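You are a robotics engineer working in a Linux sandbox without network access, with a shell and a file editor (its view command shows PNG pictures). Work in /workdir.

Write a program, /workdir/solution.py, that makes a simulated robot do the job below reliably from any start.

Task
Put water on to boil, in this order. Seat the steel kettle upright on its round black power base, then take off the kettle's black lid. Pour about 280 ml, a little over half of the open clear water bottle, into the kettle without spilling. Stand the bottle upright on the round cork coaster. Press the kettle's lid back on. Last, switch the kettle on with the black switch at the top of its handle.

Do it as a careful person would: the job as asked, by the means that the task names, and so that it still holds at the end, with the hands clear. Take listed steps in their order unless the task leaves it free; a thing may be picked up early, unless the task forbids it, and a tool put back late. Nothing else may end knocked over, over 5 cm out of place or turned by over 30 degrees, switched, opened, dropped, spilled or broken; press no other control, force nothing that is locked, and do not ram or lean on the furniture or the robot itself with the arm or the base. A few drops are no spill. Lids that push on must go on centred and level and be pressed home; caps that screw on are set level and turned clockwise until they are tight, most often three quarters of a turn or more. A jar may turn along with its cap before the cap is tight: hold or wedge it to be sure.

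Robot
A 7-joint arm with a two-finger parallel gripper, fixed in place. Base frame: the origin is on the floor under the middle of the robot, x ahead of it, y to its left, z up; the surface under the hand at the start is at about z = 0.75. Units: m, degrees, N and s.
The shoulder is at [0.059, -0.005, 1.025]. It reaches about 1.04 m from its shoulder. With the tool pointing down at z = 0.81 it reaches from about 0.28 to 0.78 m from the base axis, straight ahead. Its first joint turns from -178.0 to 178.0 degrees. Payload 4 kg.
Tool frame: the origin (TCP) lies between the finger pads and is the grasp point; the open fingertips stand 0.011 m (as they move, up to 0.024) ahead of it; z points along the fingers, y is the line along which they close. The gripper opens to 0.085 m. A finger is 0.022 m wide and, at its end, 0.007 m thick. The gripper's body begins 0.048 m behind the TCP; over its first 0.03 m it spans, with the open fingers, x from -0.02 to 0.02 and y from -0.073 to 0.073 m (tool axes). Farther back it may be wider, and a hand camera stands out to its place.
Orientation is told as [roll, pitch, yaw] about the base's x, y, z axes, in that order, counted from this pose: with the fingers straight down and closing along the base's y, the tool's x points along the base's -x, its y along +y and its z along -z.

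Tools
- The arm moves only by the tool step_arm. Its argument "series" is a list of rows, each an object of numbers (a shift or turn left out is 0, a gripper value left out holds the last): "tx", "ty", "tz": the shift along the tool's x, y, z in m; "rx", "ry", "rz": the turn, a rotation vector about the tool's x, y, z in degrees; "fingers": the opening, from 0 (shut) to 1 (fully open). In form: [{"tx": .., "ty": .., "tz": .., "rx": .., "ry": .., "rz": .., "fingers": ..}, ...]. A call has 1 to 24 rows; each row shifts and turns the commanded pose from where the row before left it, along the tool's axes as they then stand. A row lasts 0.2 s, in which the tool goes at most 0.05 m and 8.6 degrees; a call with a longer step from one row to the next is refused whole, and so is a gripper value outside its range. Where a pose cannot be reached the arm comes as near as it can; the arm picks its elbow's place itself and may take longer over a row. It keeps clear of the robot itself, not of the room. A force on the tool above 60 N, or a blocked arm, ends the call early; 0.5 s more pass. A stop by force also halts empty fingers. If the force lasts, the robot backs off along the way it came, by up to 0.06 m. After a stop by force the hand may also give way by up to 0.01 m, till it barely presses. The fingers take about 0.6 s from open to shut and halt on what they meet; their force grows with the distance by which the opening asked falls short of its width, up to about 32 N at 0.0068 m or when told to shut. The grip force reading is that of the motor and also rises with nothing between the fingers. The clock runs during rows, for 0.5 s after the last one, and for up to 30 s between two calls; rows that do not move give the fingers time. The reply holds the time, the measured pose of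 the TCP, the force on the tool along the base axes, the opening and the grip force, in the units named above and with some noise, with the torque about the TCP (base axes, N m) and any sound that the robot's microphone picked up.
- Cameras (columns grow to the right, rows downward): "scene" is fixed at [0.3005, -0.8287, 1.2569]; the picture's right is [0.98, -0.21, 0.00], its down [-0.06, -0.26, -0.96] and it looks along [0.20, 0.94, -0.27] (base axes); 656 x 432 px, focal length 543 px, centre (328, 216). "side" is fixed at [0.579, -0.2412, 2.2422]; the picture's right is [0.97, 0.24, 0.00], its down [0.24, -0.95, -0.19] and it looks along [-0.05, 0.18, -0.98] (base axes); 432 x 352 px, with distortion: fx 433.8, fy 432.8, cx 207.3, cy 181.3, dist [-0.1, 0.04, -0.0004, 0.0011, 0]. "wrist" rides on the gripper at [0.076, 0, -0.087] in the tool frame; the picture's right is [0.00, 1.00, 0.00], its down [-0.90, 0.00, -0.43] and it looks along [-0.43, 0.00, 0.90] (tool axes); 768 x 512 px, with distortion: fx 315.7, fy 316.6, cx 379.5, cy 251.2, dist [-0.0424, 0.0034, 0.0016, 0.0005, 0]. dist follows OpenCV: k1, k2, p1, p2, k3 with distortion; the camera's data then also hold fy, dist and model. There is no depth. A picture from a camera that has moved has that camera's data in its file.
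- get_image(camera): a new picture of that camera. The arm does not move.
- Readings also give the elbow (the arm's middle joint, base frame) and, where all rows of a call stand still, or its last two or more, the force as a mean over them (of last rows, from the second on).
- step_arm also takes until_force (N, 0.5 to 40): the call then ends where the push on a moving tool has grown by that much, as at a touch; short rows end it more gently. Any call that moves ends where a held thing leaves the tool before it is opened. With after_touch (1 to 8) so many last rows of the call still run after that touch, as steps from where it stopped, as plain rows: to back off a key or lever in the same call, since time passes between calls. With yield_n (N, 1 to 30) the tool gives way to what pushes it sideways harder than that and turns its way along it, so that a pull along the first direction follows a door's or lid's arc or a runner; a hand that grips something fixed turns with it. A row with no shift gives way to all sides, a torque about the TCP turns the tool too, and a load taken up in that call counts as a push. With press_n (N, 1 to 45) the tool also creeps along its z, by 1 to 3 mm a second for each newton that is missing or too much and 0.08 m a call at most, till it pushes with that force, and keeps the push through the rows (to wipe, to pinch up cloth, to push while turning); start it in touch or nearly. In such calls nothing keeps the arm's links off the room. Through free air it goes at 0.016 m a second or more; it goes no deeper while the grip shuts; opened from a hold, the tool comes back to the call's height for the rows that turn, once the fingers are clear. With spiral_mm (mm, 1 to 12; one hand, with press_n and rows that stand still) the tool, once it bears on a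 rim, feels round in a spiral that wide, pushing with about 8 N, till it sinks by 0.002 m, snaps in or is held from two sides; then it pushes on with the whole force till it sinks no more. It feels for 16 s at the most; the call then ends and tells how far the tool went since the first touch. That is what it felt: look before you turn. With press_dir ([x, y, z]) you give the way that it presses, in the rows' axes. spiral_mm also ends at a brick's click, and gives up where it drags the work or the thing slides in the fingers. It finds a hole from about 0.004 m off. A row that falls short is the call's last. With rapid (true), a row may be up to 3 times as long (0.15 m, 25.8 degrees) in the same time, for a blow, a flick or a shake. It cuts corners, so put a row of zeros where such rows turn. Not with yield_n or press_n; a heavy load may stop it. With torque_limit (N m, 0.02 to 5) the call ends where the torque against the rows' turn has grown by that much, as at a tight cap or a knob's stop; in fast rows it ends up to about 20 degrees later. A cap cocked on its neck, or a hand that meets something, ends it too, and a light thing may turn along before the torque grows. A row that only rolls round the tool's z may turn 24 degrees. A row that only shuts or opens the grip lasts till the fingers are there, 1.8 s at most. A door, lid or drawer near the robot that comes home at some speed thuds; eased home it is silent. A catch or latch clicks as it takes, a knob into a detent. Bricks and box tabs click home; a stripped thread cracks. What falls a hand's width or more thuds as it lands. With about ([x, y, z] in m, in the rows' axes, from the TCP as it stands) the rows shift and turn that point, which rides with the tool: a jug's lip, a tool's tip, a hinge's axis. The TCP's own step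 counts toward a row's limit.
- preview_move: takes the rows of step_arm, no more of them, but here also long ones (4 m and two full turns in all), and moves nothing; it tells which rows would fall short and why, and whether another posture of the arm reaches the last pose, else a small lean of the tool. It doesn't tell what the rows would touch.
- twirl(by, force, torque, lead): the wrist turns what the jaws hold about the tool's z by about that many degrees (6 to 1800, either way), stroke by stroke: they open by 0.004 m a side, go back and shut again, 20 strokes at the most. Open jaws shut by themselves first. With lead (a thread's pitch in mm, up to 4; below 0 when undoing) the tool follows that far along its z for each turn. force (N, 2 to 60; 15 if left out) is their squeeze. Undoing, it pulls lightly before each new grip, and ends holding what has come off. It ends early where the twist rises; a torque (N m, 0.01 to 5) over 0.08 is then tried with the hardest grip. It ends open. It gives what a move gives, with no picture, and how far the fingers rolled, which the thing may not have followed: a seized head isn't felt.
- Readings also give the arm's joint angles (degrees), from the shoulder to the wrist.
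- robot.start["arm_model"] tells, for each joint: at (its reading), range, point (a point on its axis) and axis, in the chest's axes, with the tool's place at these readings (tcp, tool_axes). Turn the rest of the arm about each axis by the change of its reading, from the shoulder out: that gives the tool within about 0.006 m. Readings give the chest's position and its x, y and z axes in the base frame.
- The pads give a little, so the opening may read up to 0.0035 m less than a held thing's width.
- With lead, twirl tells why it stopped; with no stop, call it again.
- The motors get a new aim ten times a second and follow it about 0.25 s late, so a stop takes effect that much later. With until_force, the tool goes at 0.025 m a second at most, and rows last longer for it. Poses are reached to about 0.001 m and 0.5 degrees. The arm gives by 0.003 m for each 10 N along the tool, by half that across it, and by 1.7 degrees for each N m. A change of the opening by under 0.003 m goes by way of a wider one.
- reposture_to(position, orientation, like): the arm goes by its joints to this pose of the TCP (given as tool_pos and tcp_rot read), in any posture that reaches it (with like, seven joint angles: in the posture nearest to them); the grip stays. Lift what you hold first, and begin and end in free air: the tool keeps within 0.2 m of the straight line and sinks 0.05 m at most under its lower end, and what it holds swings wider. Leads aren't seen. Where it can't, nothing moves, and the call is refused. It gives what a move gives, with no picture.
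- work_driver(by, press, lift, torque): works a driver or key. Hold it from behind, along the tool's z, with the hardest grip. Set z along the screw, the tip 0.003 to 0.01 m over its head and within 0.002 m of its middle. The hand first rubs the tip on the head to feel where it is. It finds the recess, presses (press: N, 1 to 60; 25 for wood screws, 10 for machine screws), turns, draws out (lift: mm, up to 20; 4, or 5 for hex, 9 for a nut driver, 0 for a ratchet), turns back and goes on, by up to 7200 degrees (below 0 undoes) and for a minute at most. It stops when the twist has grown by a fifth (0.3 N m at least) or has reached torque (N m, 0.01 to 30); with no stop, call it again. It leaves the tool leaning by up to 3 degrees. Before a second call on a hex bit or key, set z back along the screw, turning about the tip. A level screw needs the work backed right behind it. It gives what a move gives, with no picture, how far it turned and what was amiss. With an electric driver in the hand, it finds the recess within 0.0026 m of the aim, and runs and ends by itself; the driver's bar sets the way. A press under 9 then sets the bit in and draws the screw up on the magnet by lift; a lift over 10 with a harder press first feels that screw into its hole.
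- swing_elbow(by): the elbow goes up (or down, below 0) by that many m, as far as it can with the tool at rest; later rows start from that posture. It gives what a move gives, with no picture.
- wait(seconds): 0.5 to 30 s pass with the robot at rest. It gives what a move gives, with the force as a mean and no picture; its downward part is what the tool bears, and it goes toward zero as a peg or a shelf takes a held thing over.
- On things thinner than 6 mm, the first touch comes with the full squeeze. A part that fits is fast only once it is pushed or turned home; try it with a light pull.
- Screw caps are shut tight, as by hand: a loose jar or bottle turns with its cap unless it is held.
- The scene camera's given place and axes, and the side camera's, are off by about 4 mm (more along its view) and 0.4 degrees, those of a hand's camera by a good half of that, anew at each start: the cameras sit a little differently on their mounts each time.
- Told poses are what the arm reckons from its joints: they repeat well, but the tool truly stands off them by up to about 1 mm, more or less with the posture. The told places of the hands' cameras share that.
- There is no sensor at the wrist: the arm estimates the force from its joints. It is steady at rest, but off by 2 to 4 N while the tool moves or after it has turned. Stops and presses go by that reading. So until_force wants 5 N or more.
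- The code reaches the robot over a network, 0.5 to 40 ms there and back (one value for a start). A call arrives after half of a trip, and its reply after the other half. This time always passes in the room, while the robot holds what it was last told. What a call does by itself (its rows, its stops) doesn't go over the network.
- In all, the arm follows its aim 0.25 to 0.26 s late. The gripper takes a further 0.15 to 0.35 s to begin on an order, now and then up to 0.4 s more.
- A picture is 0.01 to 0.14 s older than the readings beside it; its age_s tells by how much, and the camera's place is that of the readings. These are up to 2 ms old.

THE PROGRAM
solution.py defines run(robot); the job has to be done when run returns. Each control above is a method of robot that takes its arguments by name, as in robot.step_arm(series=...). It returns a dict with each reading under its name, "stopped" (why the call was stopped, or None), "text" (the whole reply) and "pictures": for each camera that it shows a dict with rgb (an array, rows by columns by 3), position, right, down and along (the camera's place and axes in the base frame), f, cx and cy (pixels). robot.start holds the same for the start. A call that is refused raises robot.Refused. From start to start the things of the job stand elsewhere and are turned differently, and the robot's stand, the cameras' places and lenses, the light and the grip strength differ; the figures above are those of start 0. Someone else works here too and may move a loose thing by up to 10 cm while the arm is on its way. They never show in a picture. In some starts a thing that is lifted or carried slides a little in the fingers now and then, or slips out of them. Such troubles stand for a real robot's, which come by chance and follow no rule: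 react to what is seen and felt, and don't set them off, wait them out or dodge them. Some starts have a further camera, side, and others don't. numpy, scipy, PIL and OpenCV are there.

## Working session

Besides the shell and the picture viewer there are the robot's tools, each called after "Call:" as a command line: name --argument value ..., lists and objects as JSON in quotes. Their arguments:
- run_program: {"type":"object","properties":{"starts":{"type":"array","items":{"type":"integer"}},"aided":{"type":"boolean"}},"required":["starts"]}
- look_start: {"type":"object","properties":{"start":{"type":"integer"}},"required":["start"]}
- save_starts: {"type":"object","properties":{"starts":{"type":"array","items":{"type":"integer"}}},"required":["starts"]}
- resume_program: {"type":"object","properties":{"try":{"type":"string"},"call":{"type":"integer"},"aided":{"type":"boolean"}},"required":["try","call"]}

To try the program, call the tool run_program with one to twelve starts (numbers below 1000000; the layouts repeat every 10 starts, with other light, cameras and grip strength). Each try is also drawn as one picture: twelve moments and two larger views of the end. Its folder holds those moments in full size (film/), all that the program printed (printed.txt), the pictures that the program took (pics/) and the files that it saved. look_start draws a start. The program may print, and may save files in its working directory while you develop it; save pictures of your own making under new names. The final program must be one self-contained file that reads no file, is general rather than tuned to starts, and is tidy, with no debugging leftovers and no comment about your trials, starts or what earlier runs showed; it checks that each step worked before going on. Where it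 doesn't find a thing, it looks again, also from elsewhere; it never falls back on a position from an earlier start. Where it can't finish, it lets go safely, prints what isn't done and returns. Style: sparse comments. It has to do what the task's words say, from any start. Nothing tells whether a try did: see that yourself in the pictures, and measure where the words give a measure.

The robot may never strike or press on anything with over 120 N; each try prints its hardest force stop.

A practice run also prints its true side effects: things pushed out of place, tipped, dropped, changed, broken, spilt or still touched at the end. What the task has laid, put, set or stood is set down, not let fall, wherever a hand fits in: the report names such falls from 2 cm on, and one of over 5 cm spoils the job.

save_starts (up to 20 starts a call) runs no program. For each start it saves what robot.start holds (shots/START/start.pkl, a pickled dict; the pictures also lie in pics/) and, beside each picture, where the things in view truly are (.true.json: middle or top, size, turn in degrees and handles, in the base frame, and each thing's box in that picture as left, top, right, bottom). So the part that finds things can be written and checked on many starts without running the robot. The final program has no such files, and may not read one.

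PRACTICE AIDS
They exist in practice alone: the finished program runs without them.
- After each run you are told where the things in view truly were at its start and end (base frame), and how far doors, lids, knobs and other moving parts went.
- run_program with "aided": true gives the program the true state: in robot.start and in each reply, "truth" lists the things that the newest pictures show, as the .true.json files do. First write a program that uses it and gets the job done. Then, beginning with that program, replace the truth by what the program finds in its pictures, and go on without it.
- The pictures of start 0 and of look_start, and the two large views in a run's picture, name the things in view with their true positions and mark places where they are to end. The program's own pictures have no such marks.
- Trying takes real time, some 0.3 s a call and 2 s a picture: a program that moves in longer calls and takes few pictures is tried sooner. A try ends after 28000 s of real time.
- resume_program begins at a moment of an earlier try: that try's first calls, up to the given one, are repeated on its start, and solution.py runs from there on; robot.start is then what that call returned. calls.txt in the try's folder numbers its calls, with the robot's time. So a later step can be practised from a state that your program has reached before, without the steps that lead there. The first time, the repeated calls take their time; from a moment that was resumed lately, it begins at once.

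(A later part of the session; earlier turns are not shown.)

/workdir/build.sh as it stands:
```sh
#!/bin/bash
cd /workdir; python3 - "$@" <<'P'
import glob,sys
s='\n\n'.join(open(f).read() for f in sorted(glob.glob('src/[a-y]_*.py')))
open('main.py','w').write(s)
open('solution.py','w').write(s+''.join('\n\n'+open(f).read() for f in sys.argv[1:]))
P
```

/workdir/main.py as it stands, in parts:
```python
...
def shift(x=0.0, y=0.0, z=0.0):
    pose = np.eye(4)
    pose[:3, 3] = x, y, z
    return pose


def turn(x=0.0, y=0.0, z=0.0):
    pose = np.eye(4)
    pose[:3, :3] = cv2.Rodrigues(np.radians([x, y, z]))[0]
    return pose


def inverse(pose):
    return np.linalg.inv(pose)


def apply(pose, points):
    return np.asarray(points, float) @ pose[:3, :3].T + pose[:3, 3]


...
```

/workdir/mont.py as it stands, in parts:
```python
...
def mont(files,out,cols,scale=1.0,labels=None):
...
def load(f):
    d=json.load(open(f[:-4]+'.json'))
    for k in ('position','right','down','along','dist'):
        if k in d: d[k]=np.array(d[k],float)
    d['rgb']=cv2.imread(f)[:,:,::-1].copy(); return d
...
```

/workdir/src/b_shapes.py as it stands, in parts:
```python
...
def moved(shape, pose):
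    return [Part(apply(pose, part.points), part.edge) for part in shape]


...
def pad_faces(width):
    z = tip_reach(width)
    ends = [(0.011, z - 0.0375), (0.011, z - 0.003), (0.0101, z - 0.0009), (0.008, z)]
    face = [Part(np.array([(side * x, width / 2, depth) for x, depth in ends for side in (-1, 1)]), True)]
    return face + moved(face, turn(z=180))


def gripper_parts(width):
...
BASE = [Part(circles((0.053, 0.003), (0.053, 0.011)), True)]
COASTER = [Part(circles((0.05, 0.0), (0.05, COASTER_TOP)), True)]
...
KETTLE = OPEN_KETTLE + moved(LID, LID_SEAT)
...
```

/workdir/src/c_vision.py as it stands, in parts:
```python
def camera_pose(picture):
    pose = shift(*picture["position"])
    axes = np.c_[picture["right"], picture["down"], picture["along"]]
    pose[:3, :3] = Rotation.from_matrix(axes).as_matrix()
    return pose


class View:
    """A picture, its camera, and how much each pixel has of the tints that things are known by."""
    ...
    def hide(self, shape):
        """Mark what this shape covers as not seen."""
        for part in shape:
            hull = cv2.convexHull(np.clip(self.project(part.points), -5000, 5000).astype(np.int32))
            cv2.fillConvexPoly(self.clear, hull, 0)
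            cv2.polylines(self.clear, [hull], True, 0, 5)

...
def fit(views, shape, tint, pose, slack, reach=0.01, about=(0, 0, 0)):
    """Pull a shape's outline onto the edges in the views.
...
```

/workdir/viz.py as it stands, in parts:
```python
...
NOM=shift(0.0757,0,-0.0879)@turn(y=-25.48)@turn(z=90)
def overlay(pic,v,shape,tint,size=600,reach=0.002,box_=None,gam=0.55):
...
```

```bash
cd /workdir && cat src/c_vision.py && cat viz.py && cat t4.py && cat t3.py
```

```text
def camera_pose(picture):
    pose = shift(*picture["position"])
    axes = np.c_[picture["right"], picture["down"], picture["along"]]
    pose[:3, :3] = Rotation.from_matrix(axes).as_matrix()
    return pose


class View:
    """A picture, its camera, and how much each pixel has of the tints that things are known by."""

    def __init__(self, picture, pose=None):
        self.pose = camera_pose(picture) if pose is None else pose
        self.focal = np.array([picture["f"], picture.get("fy", picture["f"])])
        self.centre = np.array([picture["cx"], picture["cy"]])
        self.dist = picture.get("dist", np.zeros(5))
        rgb = cv2.GaussianBlur(np.asarray(picture["rgb"], np.float32), (0, 0), 0.8)
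        self.rgb = rgb / self.table_colour(rgb)
        red, green, blue = self.rgb.transpose(2, 0, 1)
        self.grey = self.rgb.mean(2)
        self.tints = {"black": 1 - np.minimum(self.rgb.max(2), 1.1),
                      "cork": 2 * (red - green) / (self.grey + 0.1),
                      "blue": (blue - np.maximum(red, green)) / (self.grey + 0.3)}
        self.clear = np.ones(self.grey.shape, np.float32)

    @staticmethod
    def table_colour(rgb):
        pixels = rgb[::4, ::4].reshape(-1, 3)
        pale = pixels[pixels.min(1) >= 0.5 * pixels.max(1)]
        bright = pale.sum(1) >= 0.6 * np.percentile(pale.sum(1), 90)
        return np.median(pale[bright], axis=0)

    def flatten(self, points):
        local = (points - self.pose[:3, 3]) @ self.pose[:3, :3]
        return local[..., :2] / np.maximum(local[..., 2:], 0.004)

    def pixels(self, flat):
        k1, k2, p1, p2, k3 = self.dist
        x, y = flat[..., 0], flat[..., 1]
        r = np.minimum(x * x + y * y, 3.0)
        skew = np.stack([2 * p1 * x * y + p2 * (r + 2 * x * x), 2 * p2 * x * y + p1 * (r + 2 * y * y)], -1)
        gain = 1 + r * (k1 + r * (k2 + r * k3))
        return (flat * gain[..., None] + np.clip(skew, -0.1, 0.1)) * self.focal + self.centre

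    def project(self, points):
        return self.pixels(self.flatten(points))

    @staticmethod
    def sample(image, uv):
        return cv2.remap(image, uv.astype(np.float32), None, cv2.INTER_LINEAR)

    def hide(self, shape):
        """Mark what this shape covers as not seen."""
        for part in shape:
            hull = cv2.convexHull(np.clip(self.project(part.points), -5000, 5000).astype(np.int32))
            cv2.fillConvexPoly(self.clear, hull, 0)
            cv2.polylines(self.clear, [hull], True, 0, 5)

    def outline(self, shape):
        """Points in space on a shape's outline, and the outward normals there in the picture."""
        polygons, points, normals, owners = [], [], [], []
        for index, part in enumerate(shape):
            flat = self.flatten(part.points)
            order = cv2.convexHull(flat.astype(np.float32), returnPoints=False).ravel()
            corners, ends = flat[order], part.points[order]
            sides = np.roll(corners, -1, 0) - corners
            lengths = np.linalg.norm(sides, axis=1) + 1e-9
            outward = np.c_[sides[:, 1], -sides[:, 0]] / lengths[:, None]
            polygons.append((outward, (outward * corners).sum(1)))
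            if part.edge:
                run = np.cumsum(lengths)
                at = np.arange(0, run[-1], max(3 / self.focal[0], run[-1] / 400))
                side = np.searchsorted(run, at, side="right")
                share = 1 - (run[side] - at) / lengths[side]
                points.append(ends[side] + (np.roll(ends, -1, 0) - ends)[side] * share[:, None])
                normals.append(outward[side])
                owners.append(np.full(len(at), index))
        points, normals, owners = np.vstack(points), np.vstack(normals), np.concatenate(owners)
        beside = self.flatten(points) + normals * 2 / self.focal
        keep = np.ones(len(points), bool)
        for index, (outward, offset) in enumerate(polygons):
            covers = owners != index if shape[index].edge else owners < index
            keep &= ~(covers & (beside @ outward.T < offset).all(1))
        return points[keep], normals[keep]

    def edges(self, shape, tint, reach):
        """Pairs outline points with the nearest fall of the tint; also counts the points in sight."""
        points, normals = self.outline(shape)
        if not len(points):
            return points, normals, normals, 0
        uv = self.project(points)
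        span = np.clip(reach * self.focal[0] / np.linalg.norm(points - self.pose[:3, 3], axis=1), 2.5, 60)
        steps = np.arange(-np.ceil(span.max()) - 2, np.ceil(span.max()) + 3)
        line = uv[:, None] + steps[:, None] * normals[:, None]
        clear = ndimage.minimum_filter1d(self.sample(self.clear, line), 5, axis=1) > 0.99
        fall = -np.gradient(self.sample(self.tints[tint], line), axis=1) * clear
        peaks = fall * (fall >= ndimage.maximum_filter1d(fall, 3, axis=1)) * (np.abs(steps) <= span[:, None])
        best = (peaks * np.exp(-(steps / span[:, None]) ** 2))[:, 1:-1].argmax(1) + 1
        rows = np.arange(len(best))
        before, top, after = (fall[rows, best + k] for k in (-1, 0, 1))
        offset = steps[best] + 0.5 * (after - before) / np.maximum(2 * top - before - after, 1e-6)
        in_sight = clear[:, len(steps) // 2]
        good = in_sight & (peaks[rows, best] > 0.04)
        return points[good], normals[good], (uv + normals * offset[:, None])[good], in_sight.sum()


Fit = namedtuple("Fit", "pose share count")


def fit(views, shape, tint, pose, slack, reach=0.01, about=(0, 0, 0)):
    """Pull a shape's outline onto the edges in the views.

    slack is how far the pose may be off: x, y, z and the turns about them, through the point about.
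    Returns the pose, the share of the outline in sight that lies on an edge, and that many points.
    """
    slack = np.array(slack, float)
    free = np.flatnonzero(slack)
    pivot = shift(*about)

    def posed(values):
        full = np.zeros(6)
        full[free] = values * slack[free]
        return pose @ pivot @ shift(*full[:3]) @ turn(*full[3:]) @ inverse(pivot)

    values = np.zeros(len(free))
    for scale in (1, 1, 0.7, 0.5, 0.3, 0.2, 0.1, 0.1):
        now = posed(values)
        found = [view.edges(moved(shape, now), tint, reach * scale) for view in views]

        def misses(trial):
            change = posed(trial) @ inverse(now)
            return np.concatenate([((view.project(apply(change, points)) - uv) * normals).sum(1)
                                   for view, (points, normals, uv, _) in zip(views, found)])

        miss = misses(values)
        if len(miss) < 8:
            return Fit(now, 0.0, 0)
        slopes = np.stack([(misses(values + step) - miss) / 0.01 for step in 0.01 * np.eye(len(free))], 1)
        step = np.zeros(len(free))
        for _ in range(6):
            left = miss + slopes @ step
            weights = 0.2 / (1 + (left / max(0.7, 1.5 * np.median(np.abs(left)))) ** 2)
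            weighted = slopes.T * weights
            step = -np.linalg.solve(weighted @ slopes + np.eye(len(free)), weighted @ miss + values)
        values = values + step
    near = np.concatenate([1.0 + 0.0006 * view.focal[0] / np.linalg.norm(points - view.pose[:3, 3], axis=1)
                           for view, (points, *_) in zip(views, found)])
    count = int((np.abs(misses(values)) < near).sum())
    return Fit(posed(values), count / sum(entry[3] for entry in found), count)


# The values of a tint at which a pixel begins to count for it, and counts fully.
TINT_RANGE = {"black": (0.35, 0.6), "cork": (0.2, 0.5), "blue": (0.12, 0.35)}
WORKSPACE = ((0.1, 1.05), (-0.7, 0.7))


def plane_grid(bounds, cell, z):
    x, y = np.meshgrid(*(np.arange(low, high, cell) for low, high in bounds), indexing="ij")
    return np.stack([x, y, np.full_like(x, z)], -1)


def disc_scores(views, thing, grid, cell):
    """For each place: how much more of the tint the thing's disc has there than its surroundings."""
    inner, outer = thing.radii
    size = int((outer + 0.014) / cell)
    radius = cell * np.hypot(*np.mgrid[-size:size + 1, -size:size + 1])
    disc = (radius >= inner) & (radius <= outer)
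    around = ((radius > outer + 0.003) & (radius < outer + 0.014)) | (radius < inner - 0.003)
    tinted, seen = np.zeros((2, *grid.shape[:2]))
    for view in views:
        uv = view.project(grid)
        clear = view.sample(view.clear, uv)
        tinted += clear * np.interp(view.sample(view.tints[thing.tint], uv), TINT_RANGE[thing.tint], (0, 1))
        seen += clear

    def share(area, doubt):
        kernel = area / area.sum()
        return (cv2.filter2D(tinted, -1, kernel) + 0.05 * doubt) / (cv2.filter2D(seen, -1, kernel) + 0.05)

    return share(disc, 0) - share(around, 1)


def best_turn(views, pose, marks):
    points, weights = marks
    yaws = np.arange(-180, 180, 1.5)
    places = np.array([apply(pose @ turn(z=yaw), points) for yaw in yaws])
    score = np.zeros(len(yaws))
    for view in views:
        uv = view.project(places)
        clear = view.sample(view.clear, uv)
        light = np.log(np.clip(view.sample(view.grey, uv), 0.03, 0.8) + 0.1)
        score += (clear * (light - (clear * light).sum() / (clear.sum() + 1e-6))) @ weights
    return pose @ turn(z=yaws[ndimage.gaussian_filter1d(score, 2, mode="wrap").argmax()])


def seek(views, thing, floor=TABLE, near=None, within=0.16):
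    """The best fit of a thing standing at height floor, or None if nothing looks like it."""
    cell = 0.002
    bounds = WORKSPACE if near is None else [(c - within, c + within) for c in near[:2, 3]]
    grid = plane_grid(bounds, cell, floor + thing.height)
    scores = disc_scores(views, thing, grid, cell)
    best, best_mark = None, 0.0
    for _ in range(3):
        index = np.unravel_index(scores.argmax(), scores.shape)
        score = scores[index]
        if score < max(0.25, best_mark):
            break
        scores[np.linalg.norm(grid - grid[index], axis=2) < 0.04] = -1
        pose = shift(*grid[index][:2], floor)
        if thing.stripes:
            pose = best_turn(views, pose, thing.stripes)
        found = fit(views, thing.shape, thing.tint, pose, (0.01, 0.01, 0, 0, 0, 3 if thing.stripes else 0), 0.007)
        if found.share > 0.45 and found.count > 15 and score * found.share > best_mark:
            best, best_mark = found, score * found.share
    return best
from main import *
import pickle,glob,time,json
from lib0 import rmat
from mont import load,mont
NOM=shift(0.0757,0,-0.0879)@turn(y=-25.48)@turn(z=90)
def overlay(pic,v,shape,tint,size=600,reach=0.002,box_=None,gam=0.55):
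    P,n=v.outline(shape);uv=v.project(P);P2,n2,uv2,_=v.edges(shape,tint,reach)
    h,w=v.grey.shape
    ok=(uv[:,0]>0)&(uv[:,0]<w)&(uv[:,1]>0)&(uv[:,1]<h)
    if box_ is None:
        lo=np.maximum(uv[ok].min(0)-15,0).astype(int);hi=np.minimum(uv[ok].max(0)+15,[w,h]).astype(int)
    else: lo,hi=np.array(box_[:2]),np.array(box_[2:])
    S=size/max(hi-lo)
    im=(255*(pic['rgb'][lo[1]:hi[1],lo[0]:hi[0],::-1]/255.)**gam).astype(np.uint8)
    im=cv2.resize(im,None,fx=S,fy=S,interpolation=cv2.INTER_CUBIC)
    for U,c in ((uv,(0,0,255)),(uv2,(0,255,0))):
        for u in U: cv2.circle(im,tuple(((u-lo+.5)*S).astype(int)),1,c,-1)
    return im
def mount(pic,w=0.0852):
    v=View(pic,NOM)
    r=fit([v],pad_faces(w),'black',np.eye(4),[.003]*3+[.2]*3,0.012,NOM[:3,3])
    return inverse(r.pose)@NOM,r,v
from viz import *
d='runs/003_start4/pics/'
M=mount(load(d+'003_wrist.png'))[0];print((M[:3,3]-NOM[:3,3]).round(4))
def V(f,w=0.0852):
    p=load(f);T=camera_pose(p)@inverse(NOM);v=View(p,T@M);v.hide(moved(gripper_parts(w),T));return p,v
def show(n,r): print(n,None if r is None else (r.pose[:3,3].round(4),round(yaw_of(r.pose),1),round(tilt_of(r.pose),1),round(r.share,2),r.count))
if __name__=='__main__':
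  o=[]
  for f in [d+'003_wrist.png',d+'007_wrist.png',d+'013_wrist.png',d+'019_wrist.png','runs/002_start4/pics/002_wrist.png','runs/002_start4/pics/023_wrist.png']:
    p,v=V(f);print(f,(mount(p)[0][:3,3]-NOM[:3,3]).round(4))
    for th in (THE_KETTLE,THE_BASE,THE_BOTTLE,THE_COASTER):
        r=seek([v],th)
        if r: show(th.name,r)
    if '023' not in f: o.append(overlay(p,v,moved(KETTLE,shift(.642,.217,.75)@turn(z=85)),'black',reach=0.004))
  p,v=V('runs/010_start4/pics/280_wrist.png');r=seek([v],THE_OPEN_KETTLE,0.763);show('open',r);o.append(overlay(p,v,moved(OPEN_KETTLE,shift(.6674,-.0037,.763)@turn(z=128)),'black',reach=0.005))
  mont(o,'v/a.png',3)
from main import *
import pickle,glob,time
from lib0 import rmat
NOM=shift(0.0757,0,-0.0878)@turn(y=-25.5)@turn(z=90)
if __name__=='__main__':
  out=[];noms=[]
  for f in sorted(glob.glob('shots/*/start.pkl'),key=lambda f:int(f.split('/')[1])):
    s=pickle.load(open(f,'rb'));T=shift(*s['tool_pos']);T[:3,:3]=rmat(s['tcp_rot'])
    n=inverse(T)@camera_pose(s['pictures']['wrist']);noms.append([*n[:3,3]*1000,*turn_between(NOM,n)])
    t0=time.time();v=View(s['pictures']['wrist'],NOM)
    r=fit([v],pad_faces(0.0852),'black',np.eye(4),[.003]*3+[.2]*3,0.012,NOM[:3,3])
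    m=inverse(r.pose)@NOM;out.append([*(m[:3,3]-NOM[:3,3])*1000,*turn_between(NOM,m),r.share])
    if len(out)<8: print(f,np.round(out[-1],2),r.count,round(time.time()-t0,2),'side' in s['pictures'])
  print(len(out),np.mean(out,0).round(2),np.std(out,0).round(2),np.min(out,0).round(2),np.max(out,0).round(2));print(np.mean(noms,0).round(2),np.std(noms,0).round(2))
```

```bash
cd /workdir && cat lib0.py && cat mont.py && ls runs && ls shots | head -50
```

```text
import numpy as np, cv2, pickle, time
from scipy.spatial.transform import Rotation as Rot
R0=np.diag([-1.,1,-1])
def rmat(rpy): return Rot.from_euler('xyz',rpy,degrees=True).as_matrix()@R0
def rpy(R): return Rot.from_matrix(R@R0).as_euler('xyz',degrees=True)
def Rz(a): return Rot.from_euler('z',a,degrees=True).as_matrix()
def Ry(a): return Rot.from_euler('y',a,degrees=True).as_matrix()
def Rx(a): return Rot.from_euler('x',a,degrees=True).as_matrix()
def dirv(a): return np.array([np.cos(np.radians(a)),np.sin(np.radians(a)),0])
Z=np.array([0,0,1.])
class Arm:
    def __init__(s,robot):
        s.r=robot; s.truth={}; s.take(robot.start)
    def take(s,o):
        s.o=o; s.p=np.array(o['tool_pos']); s.R=rmat(o['tcp_rot'])
        tr=o.get('truth')
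        if tr:
            if isinstance(tr,dict): tr=tr.get('things',tr)
            for t in tr:
                s.truth[t['name']+('T' if 'top' in t else '')]=t
        return o
    def say(s,tag=''):
        o=s.o
        print(tag,'t',o['t'],'p',o['tool_pos'],'r',o['tcp_rot'],'F',o['wrist_force'],'T',o['torque'],'w',o['gripper_width'],o['finger_force'],'q',o['joint angles'],'stop',o['stopped'],o.get('sound',''))
    def rows(s,p,R,v=0.04,w=8,p0=None,Ra=None):
        p0=s.p if p0 is None else p0; Ra=s.R if Ra is None else Ra
        rv=Rot.from_matrix(Ra.T@R).as_rotvec(degrees=True)
        n=max(1,int(np.ceil(max(np.linalg.norm(p-p0)/v,np.linalg.norm(rv)/w))))
        out=[]
        for i in range(n):
            Ri=Ra@Rot.from_rotvec(rv*i/n,degrees=True).as_matrix()
            d=Ri.T@(p-p0)/n
            out.append(dict(zip(['tx','ty','tz','rx','ry','rz'],map(float,[*d,*(rv/n)]))))
        return out
    def go(s,p,R=None,v=0.04,w=8,**k):
        rows=s.rows(np.array(p,float),s.R if R is None else R,v,w)
        for i in range(0,len(rows),24):
            s.take(s.r.step_arm(series=rows[i:i+24],**k))
            if s.o['stopped']: break
        return s.o
    def grip(s,f):
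        return s.take(s.r.step_arm(series=[{'fingers':float(f)}]))
    def pic(s,c='wrist'):
        o=s.r.get_image(camera=c)
        if 'tool_pos' in o: s.take(o)
        return o['pictures'][c]
    def wait(s,t=0.5): return s.take(s.r.wait(seconds=t))
def tool(az,lean,roll=0):
    "tool z leans from straight down toward azimuth az; camera on the far/upper side"
    return Rz(az)@Ry(-lean)@np.diag([1.,-1,-1])@Rz(roll)
def skew(a): return np.array([[0,-a[2],a[1]],[a[2],0,-a[0]],[-a[1],a[0],0]])
class Kin:
    def __init__(s,start):
        m=start['arm_model']; C=np.array(start['chest axes']).T; c=np.array(start['chest position'])
        s.q0=np.radians(m['at']); s.lim=np.radians(m['range'])
        s.pt=np.array(m['point'])@C.T+c; ax=np.array(m['axis'])@C.T; s.ax=ax/np.linalg.norm(ax,axis=1)[:,None]
        s.tcp=C@m['tcp']+c; s.Rt=C@np.array(m['tool_axes']).T
        s.K=np.array([skew(a) for a in s.ax]); s.K2=s.K@s.K
    def fk(s,q):
        d=q-s.q0; E=np.eye(3)+np.sin(d)[:,None,None]*s.K+(1-np.cos(d))[:,None,None]*s.K2
        R=np.eye(3);t=np.zeros(3);P=np.empty((7,3));A=np.empty((7,3))
        for i in range(7):
            P[i]=R@s.pt[i]+t;A[i]=R@s.ax[i];R=R@E[i];t=P[i]-R@s.pt[i]
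        return R@s.tcp+t,R@s.Rt,P,A
    def ik(s,p,R,q,n=60,pref=None):
        q=q.copy()
        for it in range(n):
            pc,Rc,P,A=s.fk(q)
            e=np.r_[p-pc,0.3*Rot.from_matrix(R@Rc.T).as_rotvec()]
            if np.linalg.norm(e)<2e-4 and (pref is None or it>25): return q
            J=np.vstack([np.cross(A,pc-P).T,0.3*A.T])
            Ji=J.T@np.linalg.inv(J@J.T+1e-4*np.eye(6))
            dq=Ji@e
            if pref is not None and it<25: dq+=0.3*(np.eye(7)-Ji@J)@((pref-q)*np.array([0,0,1,0,.3,0,0]))
            q=np.clip(q+dq*min(1,0.4/max(1e-9,np.abs(dq).max())),s.lim[:,0],s.lim[:,1])
        return None
def jump(a,K,p,R):
    p=np.array(p,float)
    q=K.ik(p,R,np.radians([np.degrees(np.arctan2(p[1],p[0])),20,0,90,0,40,0.]),pref=np.zeros(7))
    print('ik',None if q is None else np.degrees(q).round(1))
    kw={} if q is None else dict(like=np.degrees(q).tolist())
    a.take(a.r.reposture_to(position=p.tolist(),orientation=rpy(R).tolist(),**kw)); a.say('jump')
def project(cam,P):
    d=np.asarray(P,float)-cam['position']
    z=np.maximum(d@cam['along'],1e-6);x=d@cam['right']/z;y=d@cam['down']/z
    if cam.get('dist') is not None:
        k1,k2,p1,p2,k3=cam['dist'];r=x*x+y*y;g=1+r*(k1+r*(k2+r*k3))
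        x,y=x*g+2*p1*x*y+p2*(r+2*x*x),y*g+p1*(r+2*y*y)+2*p2*x*y
    return np.stack([cam['f']*x+cam['cx'],cam.get('fy',cam['f'])*y+cam['cy']],-1)
def true_kettle(T):
    A=[(0.025,0,0.089),(0.098,0,0.105),(0.101,0,0.181),(0.077,0,0.179),(0.091,0,0.180)]
    k=T['steel kettle'];s=T['kettle switch']
    B=[k['centre'],k['handles'][0],s['handles'][0],s['pivot'],s['centre']]
    A=np.array(A);B=np.array(B)
    R=Rot.align_vectors(np.vstack([B-B.mean(0),0.1*np.array(s['axis'])]),np.vstack([A-A.mean(0),[0,0.1,0]]))[0].as_matrix()
    return B.mean(0)-R@A.mean(0),R
def kp(a):
    p,R=true_kettle(a.truth);return f"K {p.round(4)} {Rot.from_matrix(R).as_euler('xyz',degrees=True).round(1)} base {a.truth['kettle baseT']['top']}"
def extra(a):
    std={'stopped','text','t','tool_pos','tcp_rot','wrist_force','torque','gripper_width','finger_force','joint angles','elbow','chest position','chest axes','truth','pictures',"joints allow a turn about the tool's z of"}
    return {k:v for k,v in a.o.items() if k not in std}
def lp(a):
    l=a.truth['kettle lid'];return f"L {l['centre']} {l['yaw']} {l['tilt']} {l['foot_top_z']} "+str({k:v for k,v in l.items() if k not in ('name','centre','size','yaw','tilt','foot_top_z','handles','box')})
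def follow(a,poses,**k):
    rows=[];p0,Ra=a.p,a.R
    for p,R in poses:
        rows+=a.rows(p,R,p0=p0,Ra=Ra);p0,Ra=p,R
    for i in range(0,len(rows),24): a.take(a.r.step_arm(series=rows[i:i+24],**k))
def pour_pose(k,az,lam,th,hg=0.11):
    d=dirv(az+90);T=Rot.from_rotvec(-dirv(az)*th,degrees=True).as_matrix()
    zs=np.linspace(0,0.209,80);rs=np.interp(zs,[0,0.15,0.19,0.209],[.031,.031,.016,.016])
    lip=T@(0.013*d+0.209*Z);P=(rs[:,None]*d+zs[:,None]*Z)@T.T-lip
    s=np.interp(th,[0,30],[-0.10,-0.022])
    x=P@d+s;gap=np.maximum(0,-0.06-x);m=0.015
    h=max(0.02,np.max(np.where(gap<m,np.sqrt(np.maximum(0,m*m-gap**2))-P[:,2],0)))
    if th<30:h=max(h,0.11)
    L=k+Z*0.16+s*d+h*Z
    return L-lip+T@(hg*Z-0.003*dirv(az)),T@tool(az,lam)
def rays(cam,uv):
    uv=np.asarray(uv,float).reshape(-1,1,2)
    Km=np.array([[cam['f'],0,cam['cx']],[0,cam.get('fy',cam['f']),cam['cy']],[0,0,1]])
    xy=cv2.undistortPoints(uv,Km,cam.get('dist')).reshape(-1,2)
    return xy[:,:1]*cam['right']+xy[:,1:]*cam['down']+cam['along']
def onplane(cam,uv,z):
    d=rays(cam,uv);return cam['position']+d*((z-cam['position'][2])/d[:,2:])
import sys,cv2,numpy as np
def mont(files,out,cols,scale=1.0,labels=None):
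    ims=[cv2.imread(f) if isinstance(f,str) else f for f in files]
    ims=[cv2.resize(i,None,fx=scale,fy=scale,interpolation=cv2.INTER_AREA if scale<1 else cv2.INTER_CUBIC) for i in ims]
    h=max(i.shape[0] for i in ims);w=max(i.shape[1] for i in ims)
    rows=(len(ims)+cols-1)//cols
    M=np.zeros((rows*h,cols*w,3),np.uint8)
    for k,i in enumerate(ims):
        r,c=divmod(k,cols);M[r*h:r*h+i.shape[0],c*w:c*w+i.shape[1]]=i
        if labels: cv2.putText(M,str(labels[k]),(c*w+4,r*h+16),0,0.55,(0,255,255),1)
    cv2.imwrite(out,M)
import glob,json
def g(f,gam=0.55): return (255*(cv2.imread(f)/255.)**gam).astype(np.uint8)
def load(f):
    d=json.load(open(f[:-4]+'.json'))
    for k in ('position','right','down','along','dist'):
        if k in d: d[k]=np.array(d[k],float)
    d['rgb']=cv2.imread(f)[:,:,::-1].copy(); return d
from lib0 import *
def rect(cam,o,u,v,ur,vr,res=0.0003,gam=0.5,grid=0.01):
    a=np.arange(ur[0],ur[1],res);b=np.arange(vr[1],vr[0],-res)
    P=np.asarray(o)+a[None,:,None]*u+b[:,None,None]*v
    uv=project(cam,P).astype(np.float32)
    im=cv2.remap(cam['rgb'][:,:,::-1],uv[...,0],uv[...,1],cv2.INTER_CUBIC)
    im=(255*(im/255.)**gam).astype(np.uint8);ov=im.copy()
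    if grid:
      for k in range(int(np.ceil(ur[0]/grid)),int(ur[1]/grid)+1):
        x=int(round((k*grid-ur[0])/res));cv2.line(ov,(x,0),(x,9999),(0,255,255),1)
        if k%2==0:
            for t in (im,ov): cv2.putText(t,str(round(k*grid*1000)),(x+1,12),0,0.4,(0,0,255),1)
      for k in range(int(np.ceil(vr[0]/grid)),int(vr[1]/grid)+1):
        y=int(round((vr[1]-k*grid)/res));cv2.line(ov,(0,y),(9999,y),(0,255,255),1)
        if k%2==0:
            for t in (im,ov): cv2.putText(t,str(round(k*grid*1000)),(1,y-1),0,0.4,(0,0,255),1)
    return cv2.addWeighted(im,0.75,ov,0.25,0)
002_start4
003_start4
004_start3
005_start4
005_start8
006_start4
007_start4
008_start4
009_start4
010_start4
0
1
10
11
12
13
14
15
16
17
18
19
2
20
21
22
23
24
25
26
27
28
29
3
30
31
32
33
34
35
36
37
38
39
4
5
6
7
8
9
```

```bash
cd /workdir && python3 - <<'E'
s=open('src/c_vision.py').read()
s=s.replace("""at = np.arange(0, run[-1], max(3 / self.focal[0], run[-1] / 400))""","""at = np.linspace(0, run[-1], int(np.clip(run[-1] * self.focal[0] / 3, 4, 400)), endpoint=False)""")
open('src/c_vision.py','w').write(s)
E
./build.sh; time python3 t4.py; cat shots/4/pics/000_wrist.true.json | head -c 3000; ls shots/4/pics
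```

```text
[-0.0005 -0.0011  0.0028]
runs/003_start4/pics/003_wrist.png [-0.0005 -0.0011  0.0028]
kettle (array([0.6472, 0.2188, 0.75  ]), np.float64(85.3), np.float64(0.0), np.float64(0.59), 91)
base (array([ 0.6727, -0.0152,  0.75  ]), np.float64(-0.0), np.float64(0.0), np.float64(0.97), 58)
bottle (array([ 0.6499, -0.2723,  0.75  ]), np.float64(-0.0), np.float64(0.0), np.float64(1.0), 27)
coaster (array([ 0.3022, -0.0769,  0.75  ]), np.float64(-0.0), np.float64(0.0), np.float64(1.0), 27)
runs/003_start4/pics/007_wrist.png [-0.0005 -0.0012  0.0029]
kettle (array([0.6469, 0.2182, 0.75  ]), np.float64(87.4), np.float64(0.0), np.float64(0.51), 119)
base (array([ 0.6716, -0.0149,  0.75  ]), np.float64(-0.0), np.float64(0.0), np.float64(0.93), 41)
runs/003_start4/pics/013_wrist.png [-0.0005 -0.0012  0.003 ]
base (array([ 0.6731, -0.0177,  0.75  ]), np.float64(-0.0), np.float64(0.0), np.float64(0.79), 84)
runs/003_start4/pics/019_wrist.png [-0.0005 -0.0011  0.003 ]
base (array([ 0.6683, -0.0147,  0.75  ]), np.float64(-0.0), np.float64(0.0), np.float64(0.76), 86)
runs/002_start4/pics/002_wrist.png [-0.0005 -0.0013  0.003 ]
kettle (array([0.6463, 0.2156, 0.75  ]), np.float64(87.8), np.float64(0.0), np.float64(0.52), 98)
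base (array([ 0.6682, -0.0154,  0.75  ]), np.float64(-0.0), np.float64(0.0), np.float64(0.87), 73)
runs/002_start4/pics/023_wrist.png [-0.0005 -0.0012  0.0029]
base (array([ 0.6704, -0.0134,  0.75  ]), np.float64(-0.0), np.float64(0.0), np.float64(0.7), 70)
bottle (array([ 0.6499, -0.2717,  0.75  ]), np.float64(-0.0), np.float64(0.0), np.float64(1.0), 55)
open (array([ 0.6646, -0.0067,  0.763 ]), np.float64(126.7), np.float64(0.0), np.float64(0.59), 109)
{"time_s": 0.0, "things": [{"name": "steel kettle", "centre": [0.644, 0.242, 0.839], "size": [0.168, 0.113, 0.179], "yaw": 85.0, "tilt": 0, "foot_top_z": [0.75, 0.928], "handles": [[0.65, 0.315, 0.855]], "box": [567, 255, 739, 361]}, {"name": "kettle base", "top": [0.668, -0.015, 0.763], "size": [0.02, 0.02], "yaw": -20.0}, {"name": "water bottle", "centre": [0.649, -0.271, 0.854], "size": [0.061, 0.058, 0.209], "yaw": 173.0, "tilt": 0, "foot_top_z": [0.75, 0.959], "box": [301, 272, 352, 380]}, {"name": "coaster", "top": [0.298, -0.078, 0.756], "size": [0.08, 0.08], "yaw": -96.0}, {"name": "kettle switch", "centre": [0.65, 0.308, 0.93], "handles": [[0.651, 0.318, 0.931]], "moves": "turns", "axis": [-1.0, 0.08, 0.0], "pivot": [0.649, 0.294, 0.929], "now": 0.0, "shut_open": [0.0, 14.0], "box": [721, 345, 747, 360]}, {"name": "mug", "centre": [0.515, -0.3, 0.797], "size": [0.116, 0.078, 0.095], "yaw": -125.0, "tilt": 0, "foot_top_z": [0.75, 0.845], "handles": [[0.484, -0.344, 0.805]], "box": [270, 199, 346, 269]}, {"name": "bottle cap", "centre": [0.59, -0.16, 0.757], "size": [0.032, 0.032, 0.014], "yaw": -90.0, "tilt": 0, "foot_top_z": [0.75, 0.763], "box": [388, 248, 407, 267]}, {"name": "coaster", "centre": [0.298, -0.078, 0.753], "size": [0.1, 0.1, 0.006], "yaw": -96.0, "tilt": 0, "foot_top_z": [0.75, 0.756], "box": [425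, 23, 499, 106]}]}000_scene.json
000_scene.png
000_scene.true.json
000_side.json
000_side.png
000_side.true.json
000_wrist.json
000_wrist.png
000_wrist.true.json
real	0m5.692s
user	0m5.510s
sys	0m0.420s
```

View /workdir/v/a.png

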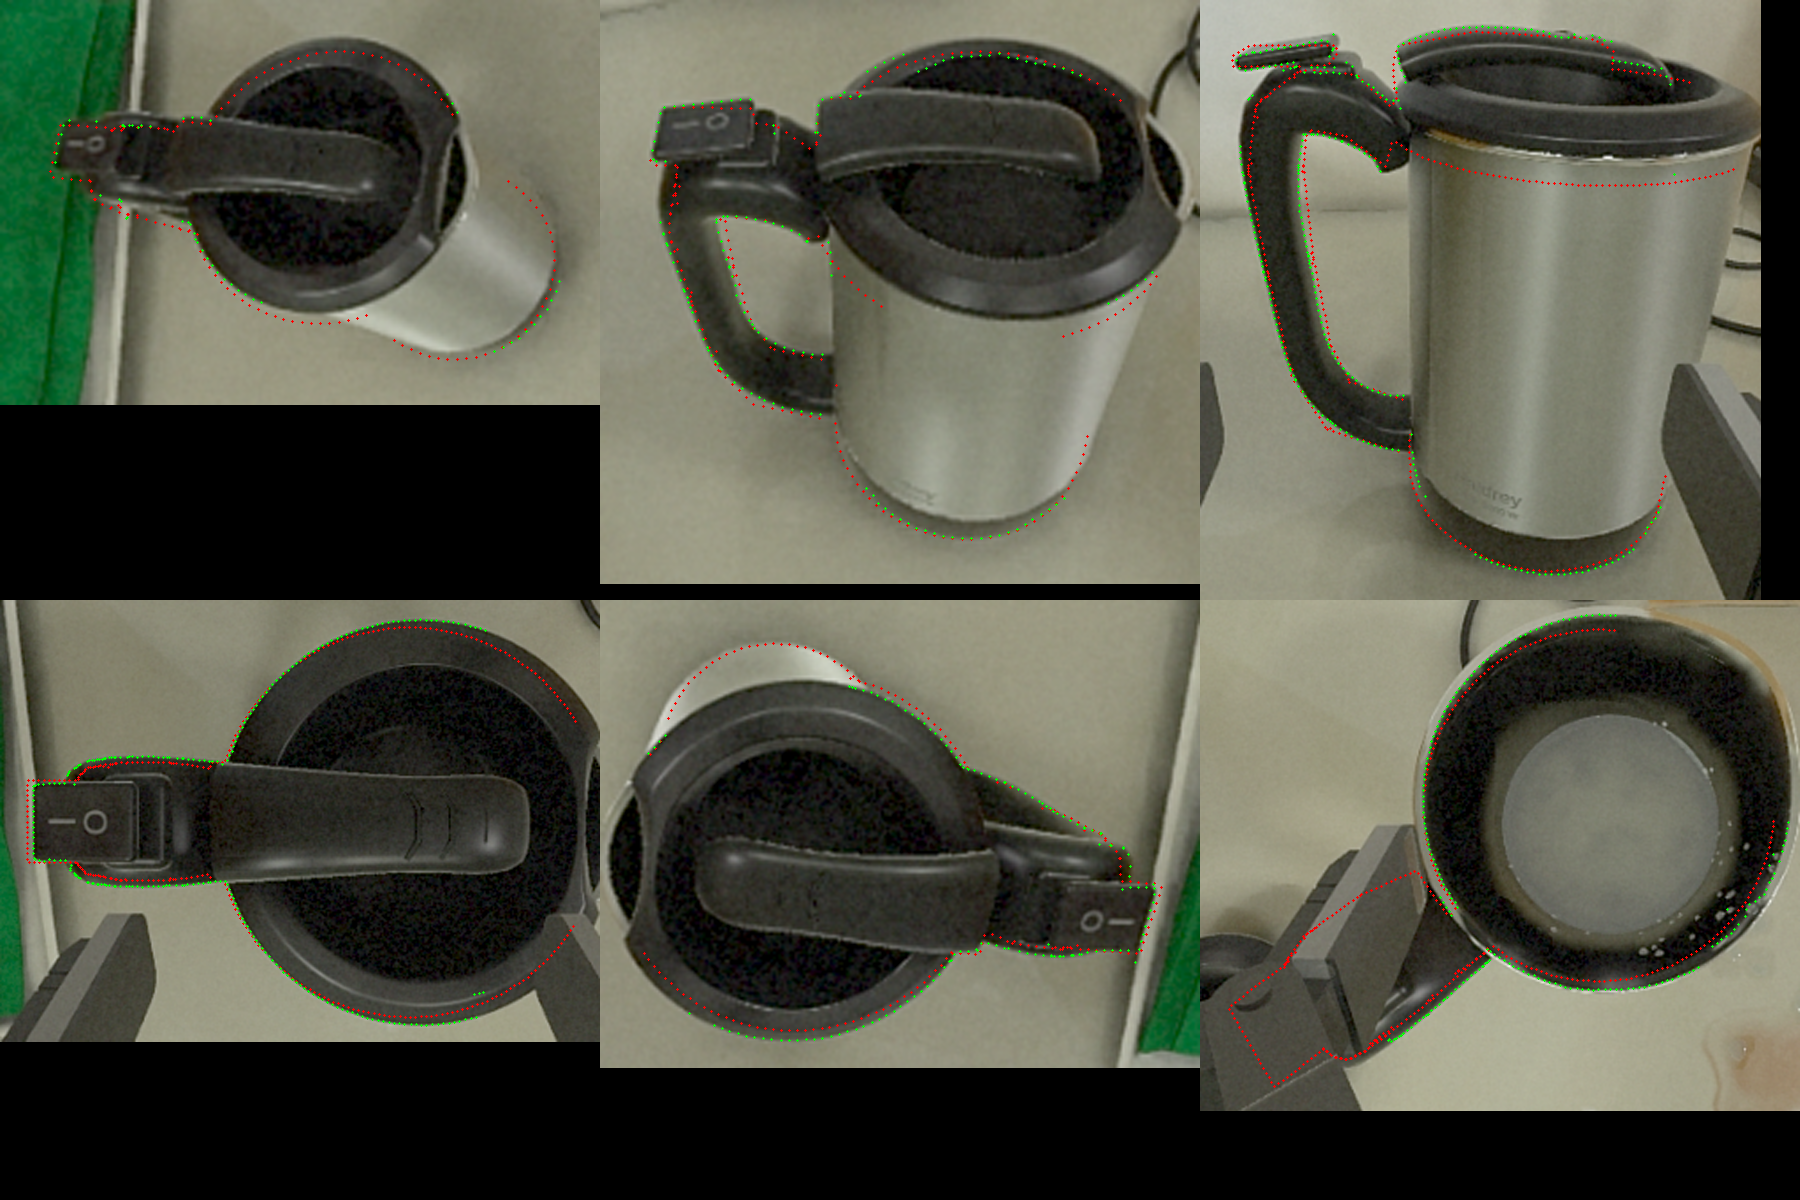

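View /workdir/start0/pics/000_scene.png

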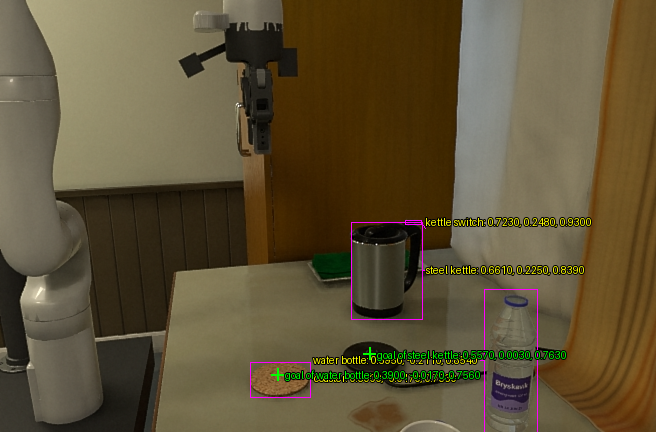

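```bash
cd /workdir && python3 - <<'E'
s=open('src/c_vision.py').read()
s=s.replace('''def fit(views, shape, tint, pose, slack, reach=0.01, about=(0, 0, 0)):
    """Pull a shape's outline onto the edges in the views.
''','''def fit(sights, pose, slack, reach=0.01, about=(0, 0, 0)):
    """Pull outlines onto edges; sights lists (view, shape, tint), all shapes sharing the pose.
''')
s=s.replace("""    pivot = shift(*about)

    def posed""","""    pivot = shift(*about)
    views = [view for view, *_ in sights]

    def posed""")
s=s.replace("reach * scale) for view in views]","reach * scale) for view, shape, tint in sights]")
s=s.replace("found = fit(views, thing.shape, thing.tint, pose,","found = fit([(view, thing.shape, thing.tint) for view in views], pose,")
open('src/c_vision.py','w').write(s)
s=open('viz.py').read()
s=s.replace("fit([v],pad_faces(w),'black',","fit([(v,pad_faces(w),'black')],")
open('viz.py','w').write(s)
s=open('t3.py').read()
s=s.replace("fit([v],pad_faces(0.0852),'black',","fit([(v,pad_faces(0.0852),'black')],")
open('t3.py','w').write(s)
E
./build.sh; ls runs/002_start4/pics/*wrist.png runs/003_start4/pics/*wrist.png runs/004_start3/pics/*wrist.png; cat runs/003_start4/calls.txt | cut -c1-150 | head -40;  cat runs/002_start4/calls.txt | cut -c1-150 | head -40
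```

```text
runs/002_start4/pics/000_wrist.png
runs/002_start4/pics/002_wrist.png
runs/002_start4/pics/004_wrist.png
runs/002_start4/pics/007_wrist.png
runs/002_start4/pics/009_wrist.png
runs/002_start4/pics/013_wrist.png
runs/002_start4/pics/017_wrist.png
runs/002_start4/pics/019_wrist.png
runs/002_start4/pics/023_wrist.png
runs/002_start4/pics/026_wrist.png
runs/003_start4/pics/000_wrist.png
runs/003_start4/pics/003_wrist.png
runs/003_start4/pics/007_wrist.png
runs/003_start4/pics/010_wrist.png
runs/003_start4/pics/013_wrist.png
runs/003_start4/pics/016_wrist.png
runs/003_start4/pics/019_wrist.png
runs/003_start4/pics/021_wrist.png
runs/003_start4/pics/023_wrist.png
runs/004_start3/pics/000_wrist.png
runs/004_start3/pics/003_wrist.png
1 8.1 s reposture_to
2 8.2 s get_image
3 8.2 s preview_move
4 8.2 s preview_move
5 12.5 s step_arm
6 12.5 s get_image
7 14.0 s step_arm
8 14.1 s get_image
9 14.1 s get_image
10 15.6 s step_arm
11 15.6 s get_image
12 16.7 s step_arm
13 18.0 s step_arm
14 18.0 s get_image
15 19.2 s step_arm
16 19.2 s get_image
17 21.9 s step_arm
18 21.9 s get_image
19 23.4 s step_arm
20 23.4 s get_image
21 23.5 s get_image
1 3.8 s step_arm
2 3.8 s get_image
3 4.9 s step_arm
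4 4.9 s get_image
5 5.8 s step_arm
6 5.8 s get_image
7 6.7 s step_arm
8 6.7 s get_image
9 7.5 s step_arm
10 8.8 s step_arm
11 10.1 s step_arm
12 10.1 s get_image
13 11.4 s step_arm
14 12.5 s step_arm
15 12.5 s get_image
16 13.3 s step_arm
17 13.3 s get_image
18 14.0 s step_arm
19 17.1 s step_arm
20 17.1 s get_image
21 18.7 s step_arm
22 20.1 s step_arm
23 20.1 s get_image
```

```bash
cd /workdir && cat > t5.py <<'E'
from viz import *
from scipy.optimize import least_squares
fs=['runs/003_start4/pics/%03d_wrist.png'%i for i in (0,3,7,10,13,19)]+['runs/002_start4/pics/%03d_wrist.png'%i for i in (2,4,7)]
K=shift(.6418,.2171,.75)@turn(z=85)
things=[(moved(KETTLE,K),'black'),(moved(BASE,shift(.668,-.015,.75)),'black'),(moved(COASTER,shift(.298,-.078,.75)),'cork')]
pics=[load(f) for f in fs];Ts=[camera_pose(p)@inverse(NOM) for p in pics]
sights=[]
for p,T in zip(pics,Ts):
    v=View(p,NOM);v.hide(gripper_parts(0.0852))
    for sh,t in things:
        c=apply(inverse(T@NOM),sh[0].points.mean(0))
        if c[2]>0.05 and abs(c[0]/c[2])<1.3 and abs(c[1]/c[2])<0.9: sights.append((v,moved(sh,inverse(T)),t))
r=fit(sights,np.eye(4),[.01]*3+[1]*3,0.008,NOM[:3,3])
M=inverse(r.pose)@NOM;print(r.share,(M[:3,3]-NOM[:3,3]).round(4),Rotation.from_matrix(inverse(r.pose)[:3,:3]).as_rotvec(degrees=True).round(2))
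np.save('M4.npy',M)
o=[]
for i in (1,2,4,5,6):
    p=pics[i];v=View(p,Ts[i]@M);o.append(overlay(p,v,moved(KETTLE,K),'black',reach=0.004))
p=pics[1];o.append(overlay(p,View(p,M),pad_faces(0.0852),'black',reach=0.003))
mont(o,'v/a.png',3)
E
time python3 t5.py
```

```text
0.4862585883822611 [0.0021 0.0017 0.0034] [ 0.29 -0.41  0.2 ]
real	0m1.836s
user	0m1.717s
sys	0m0.253s
```

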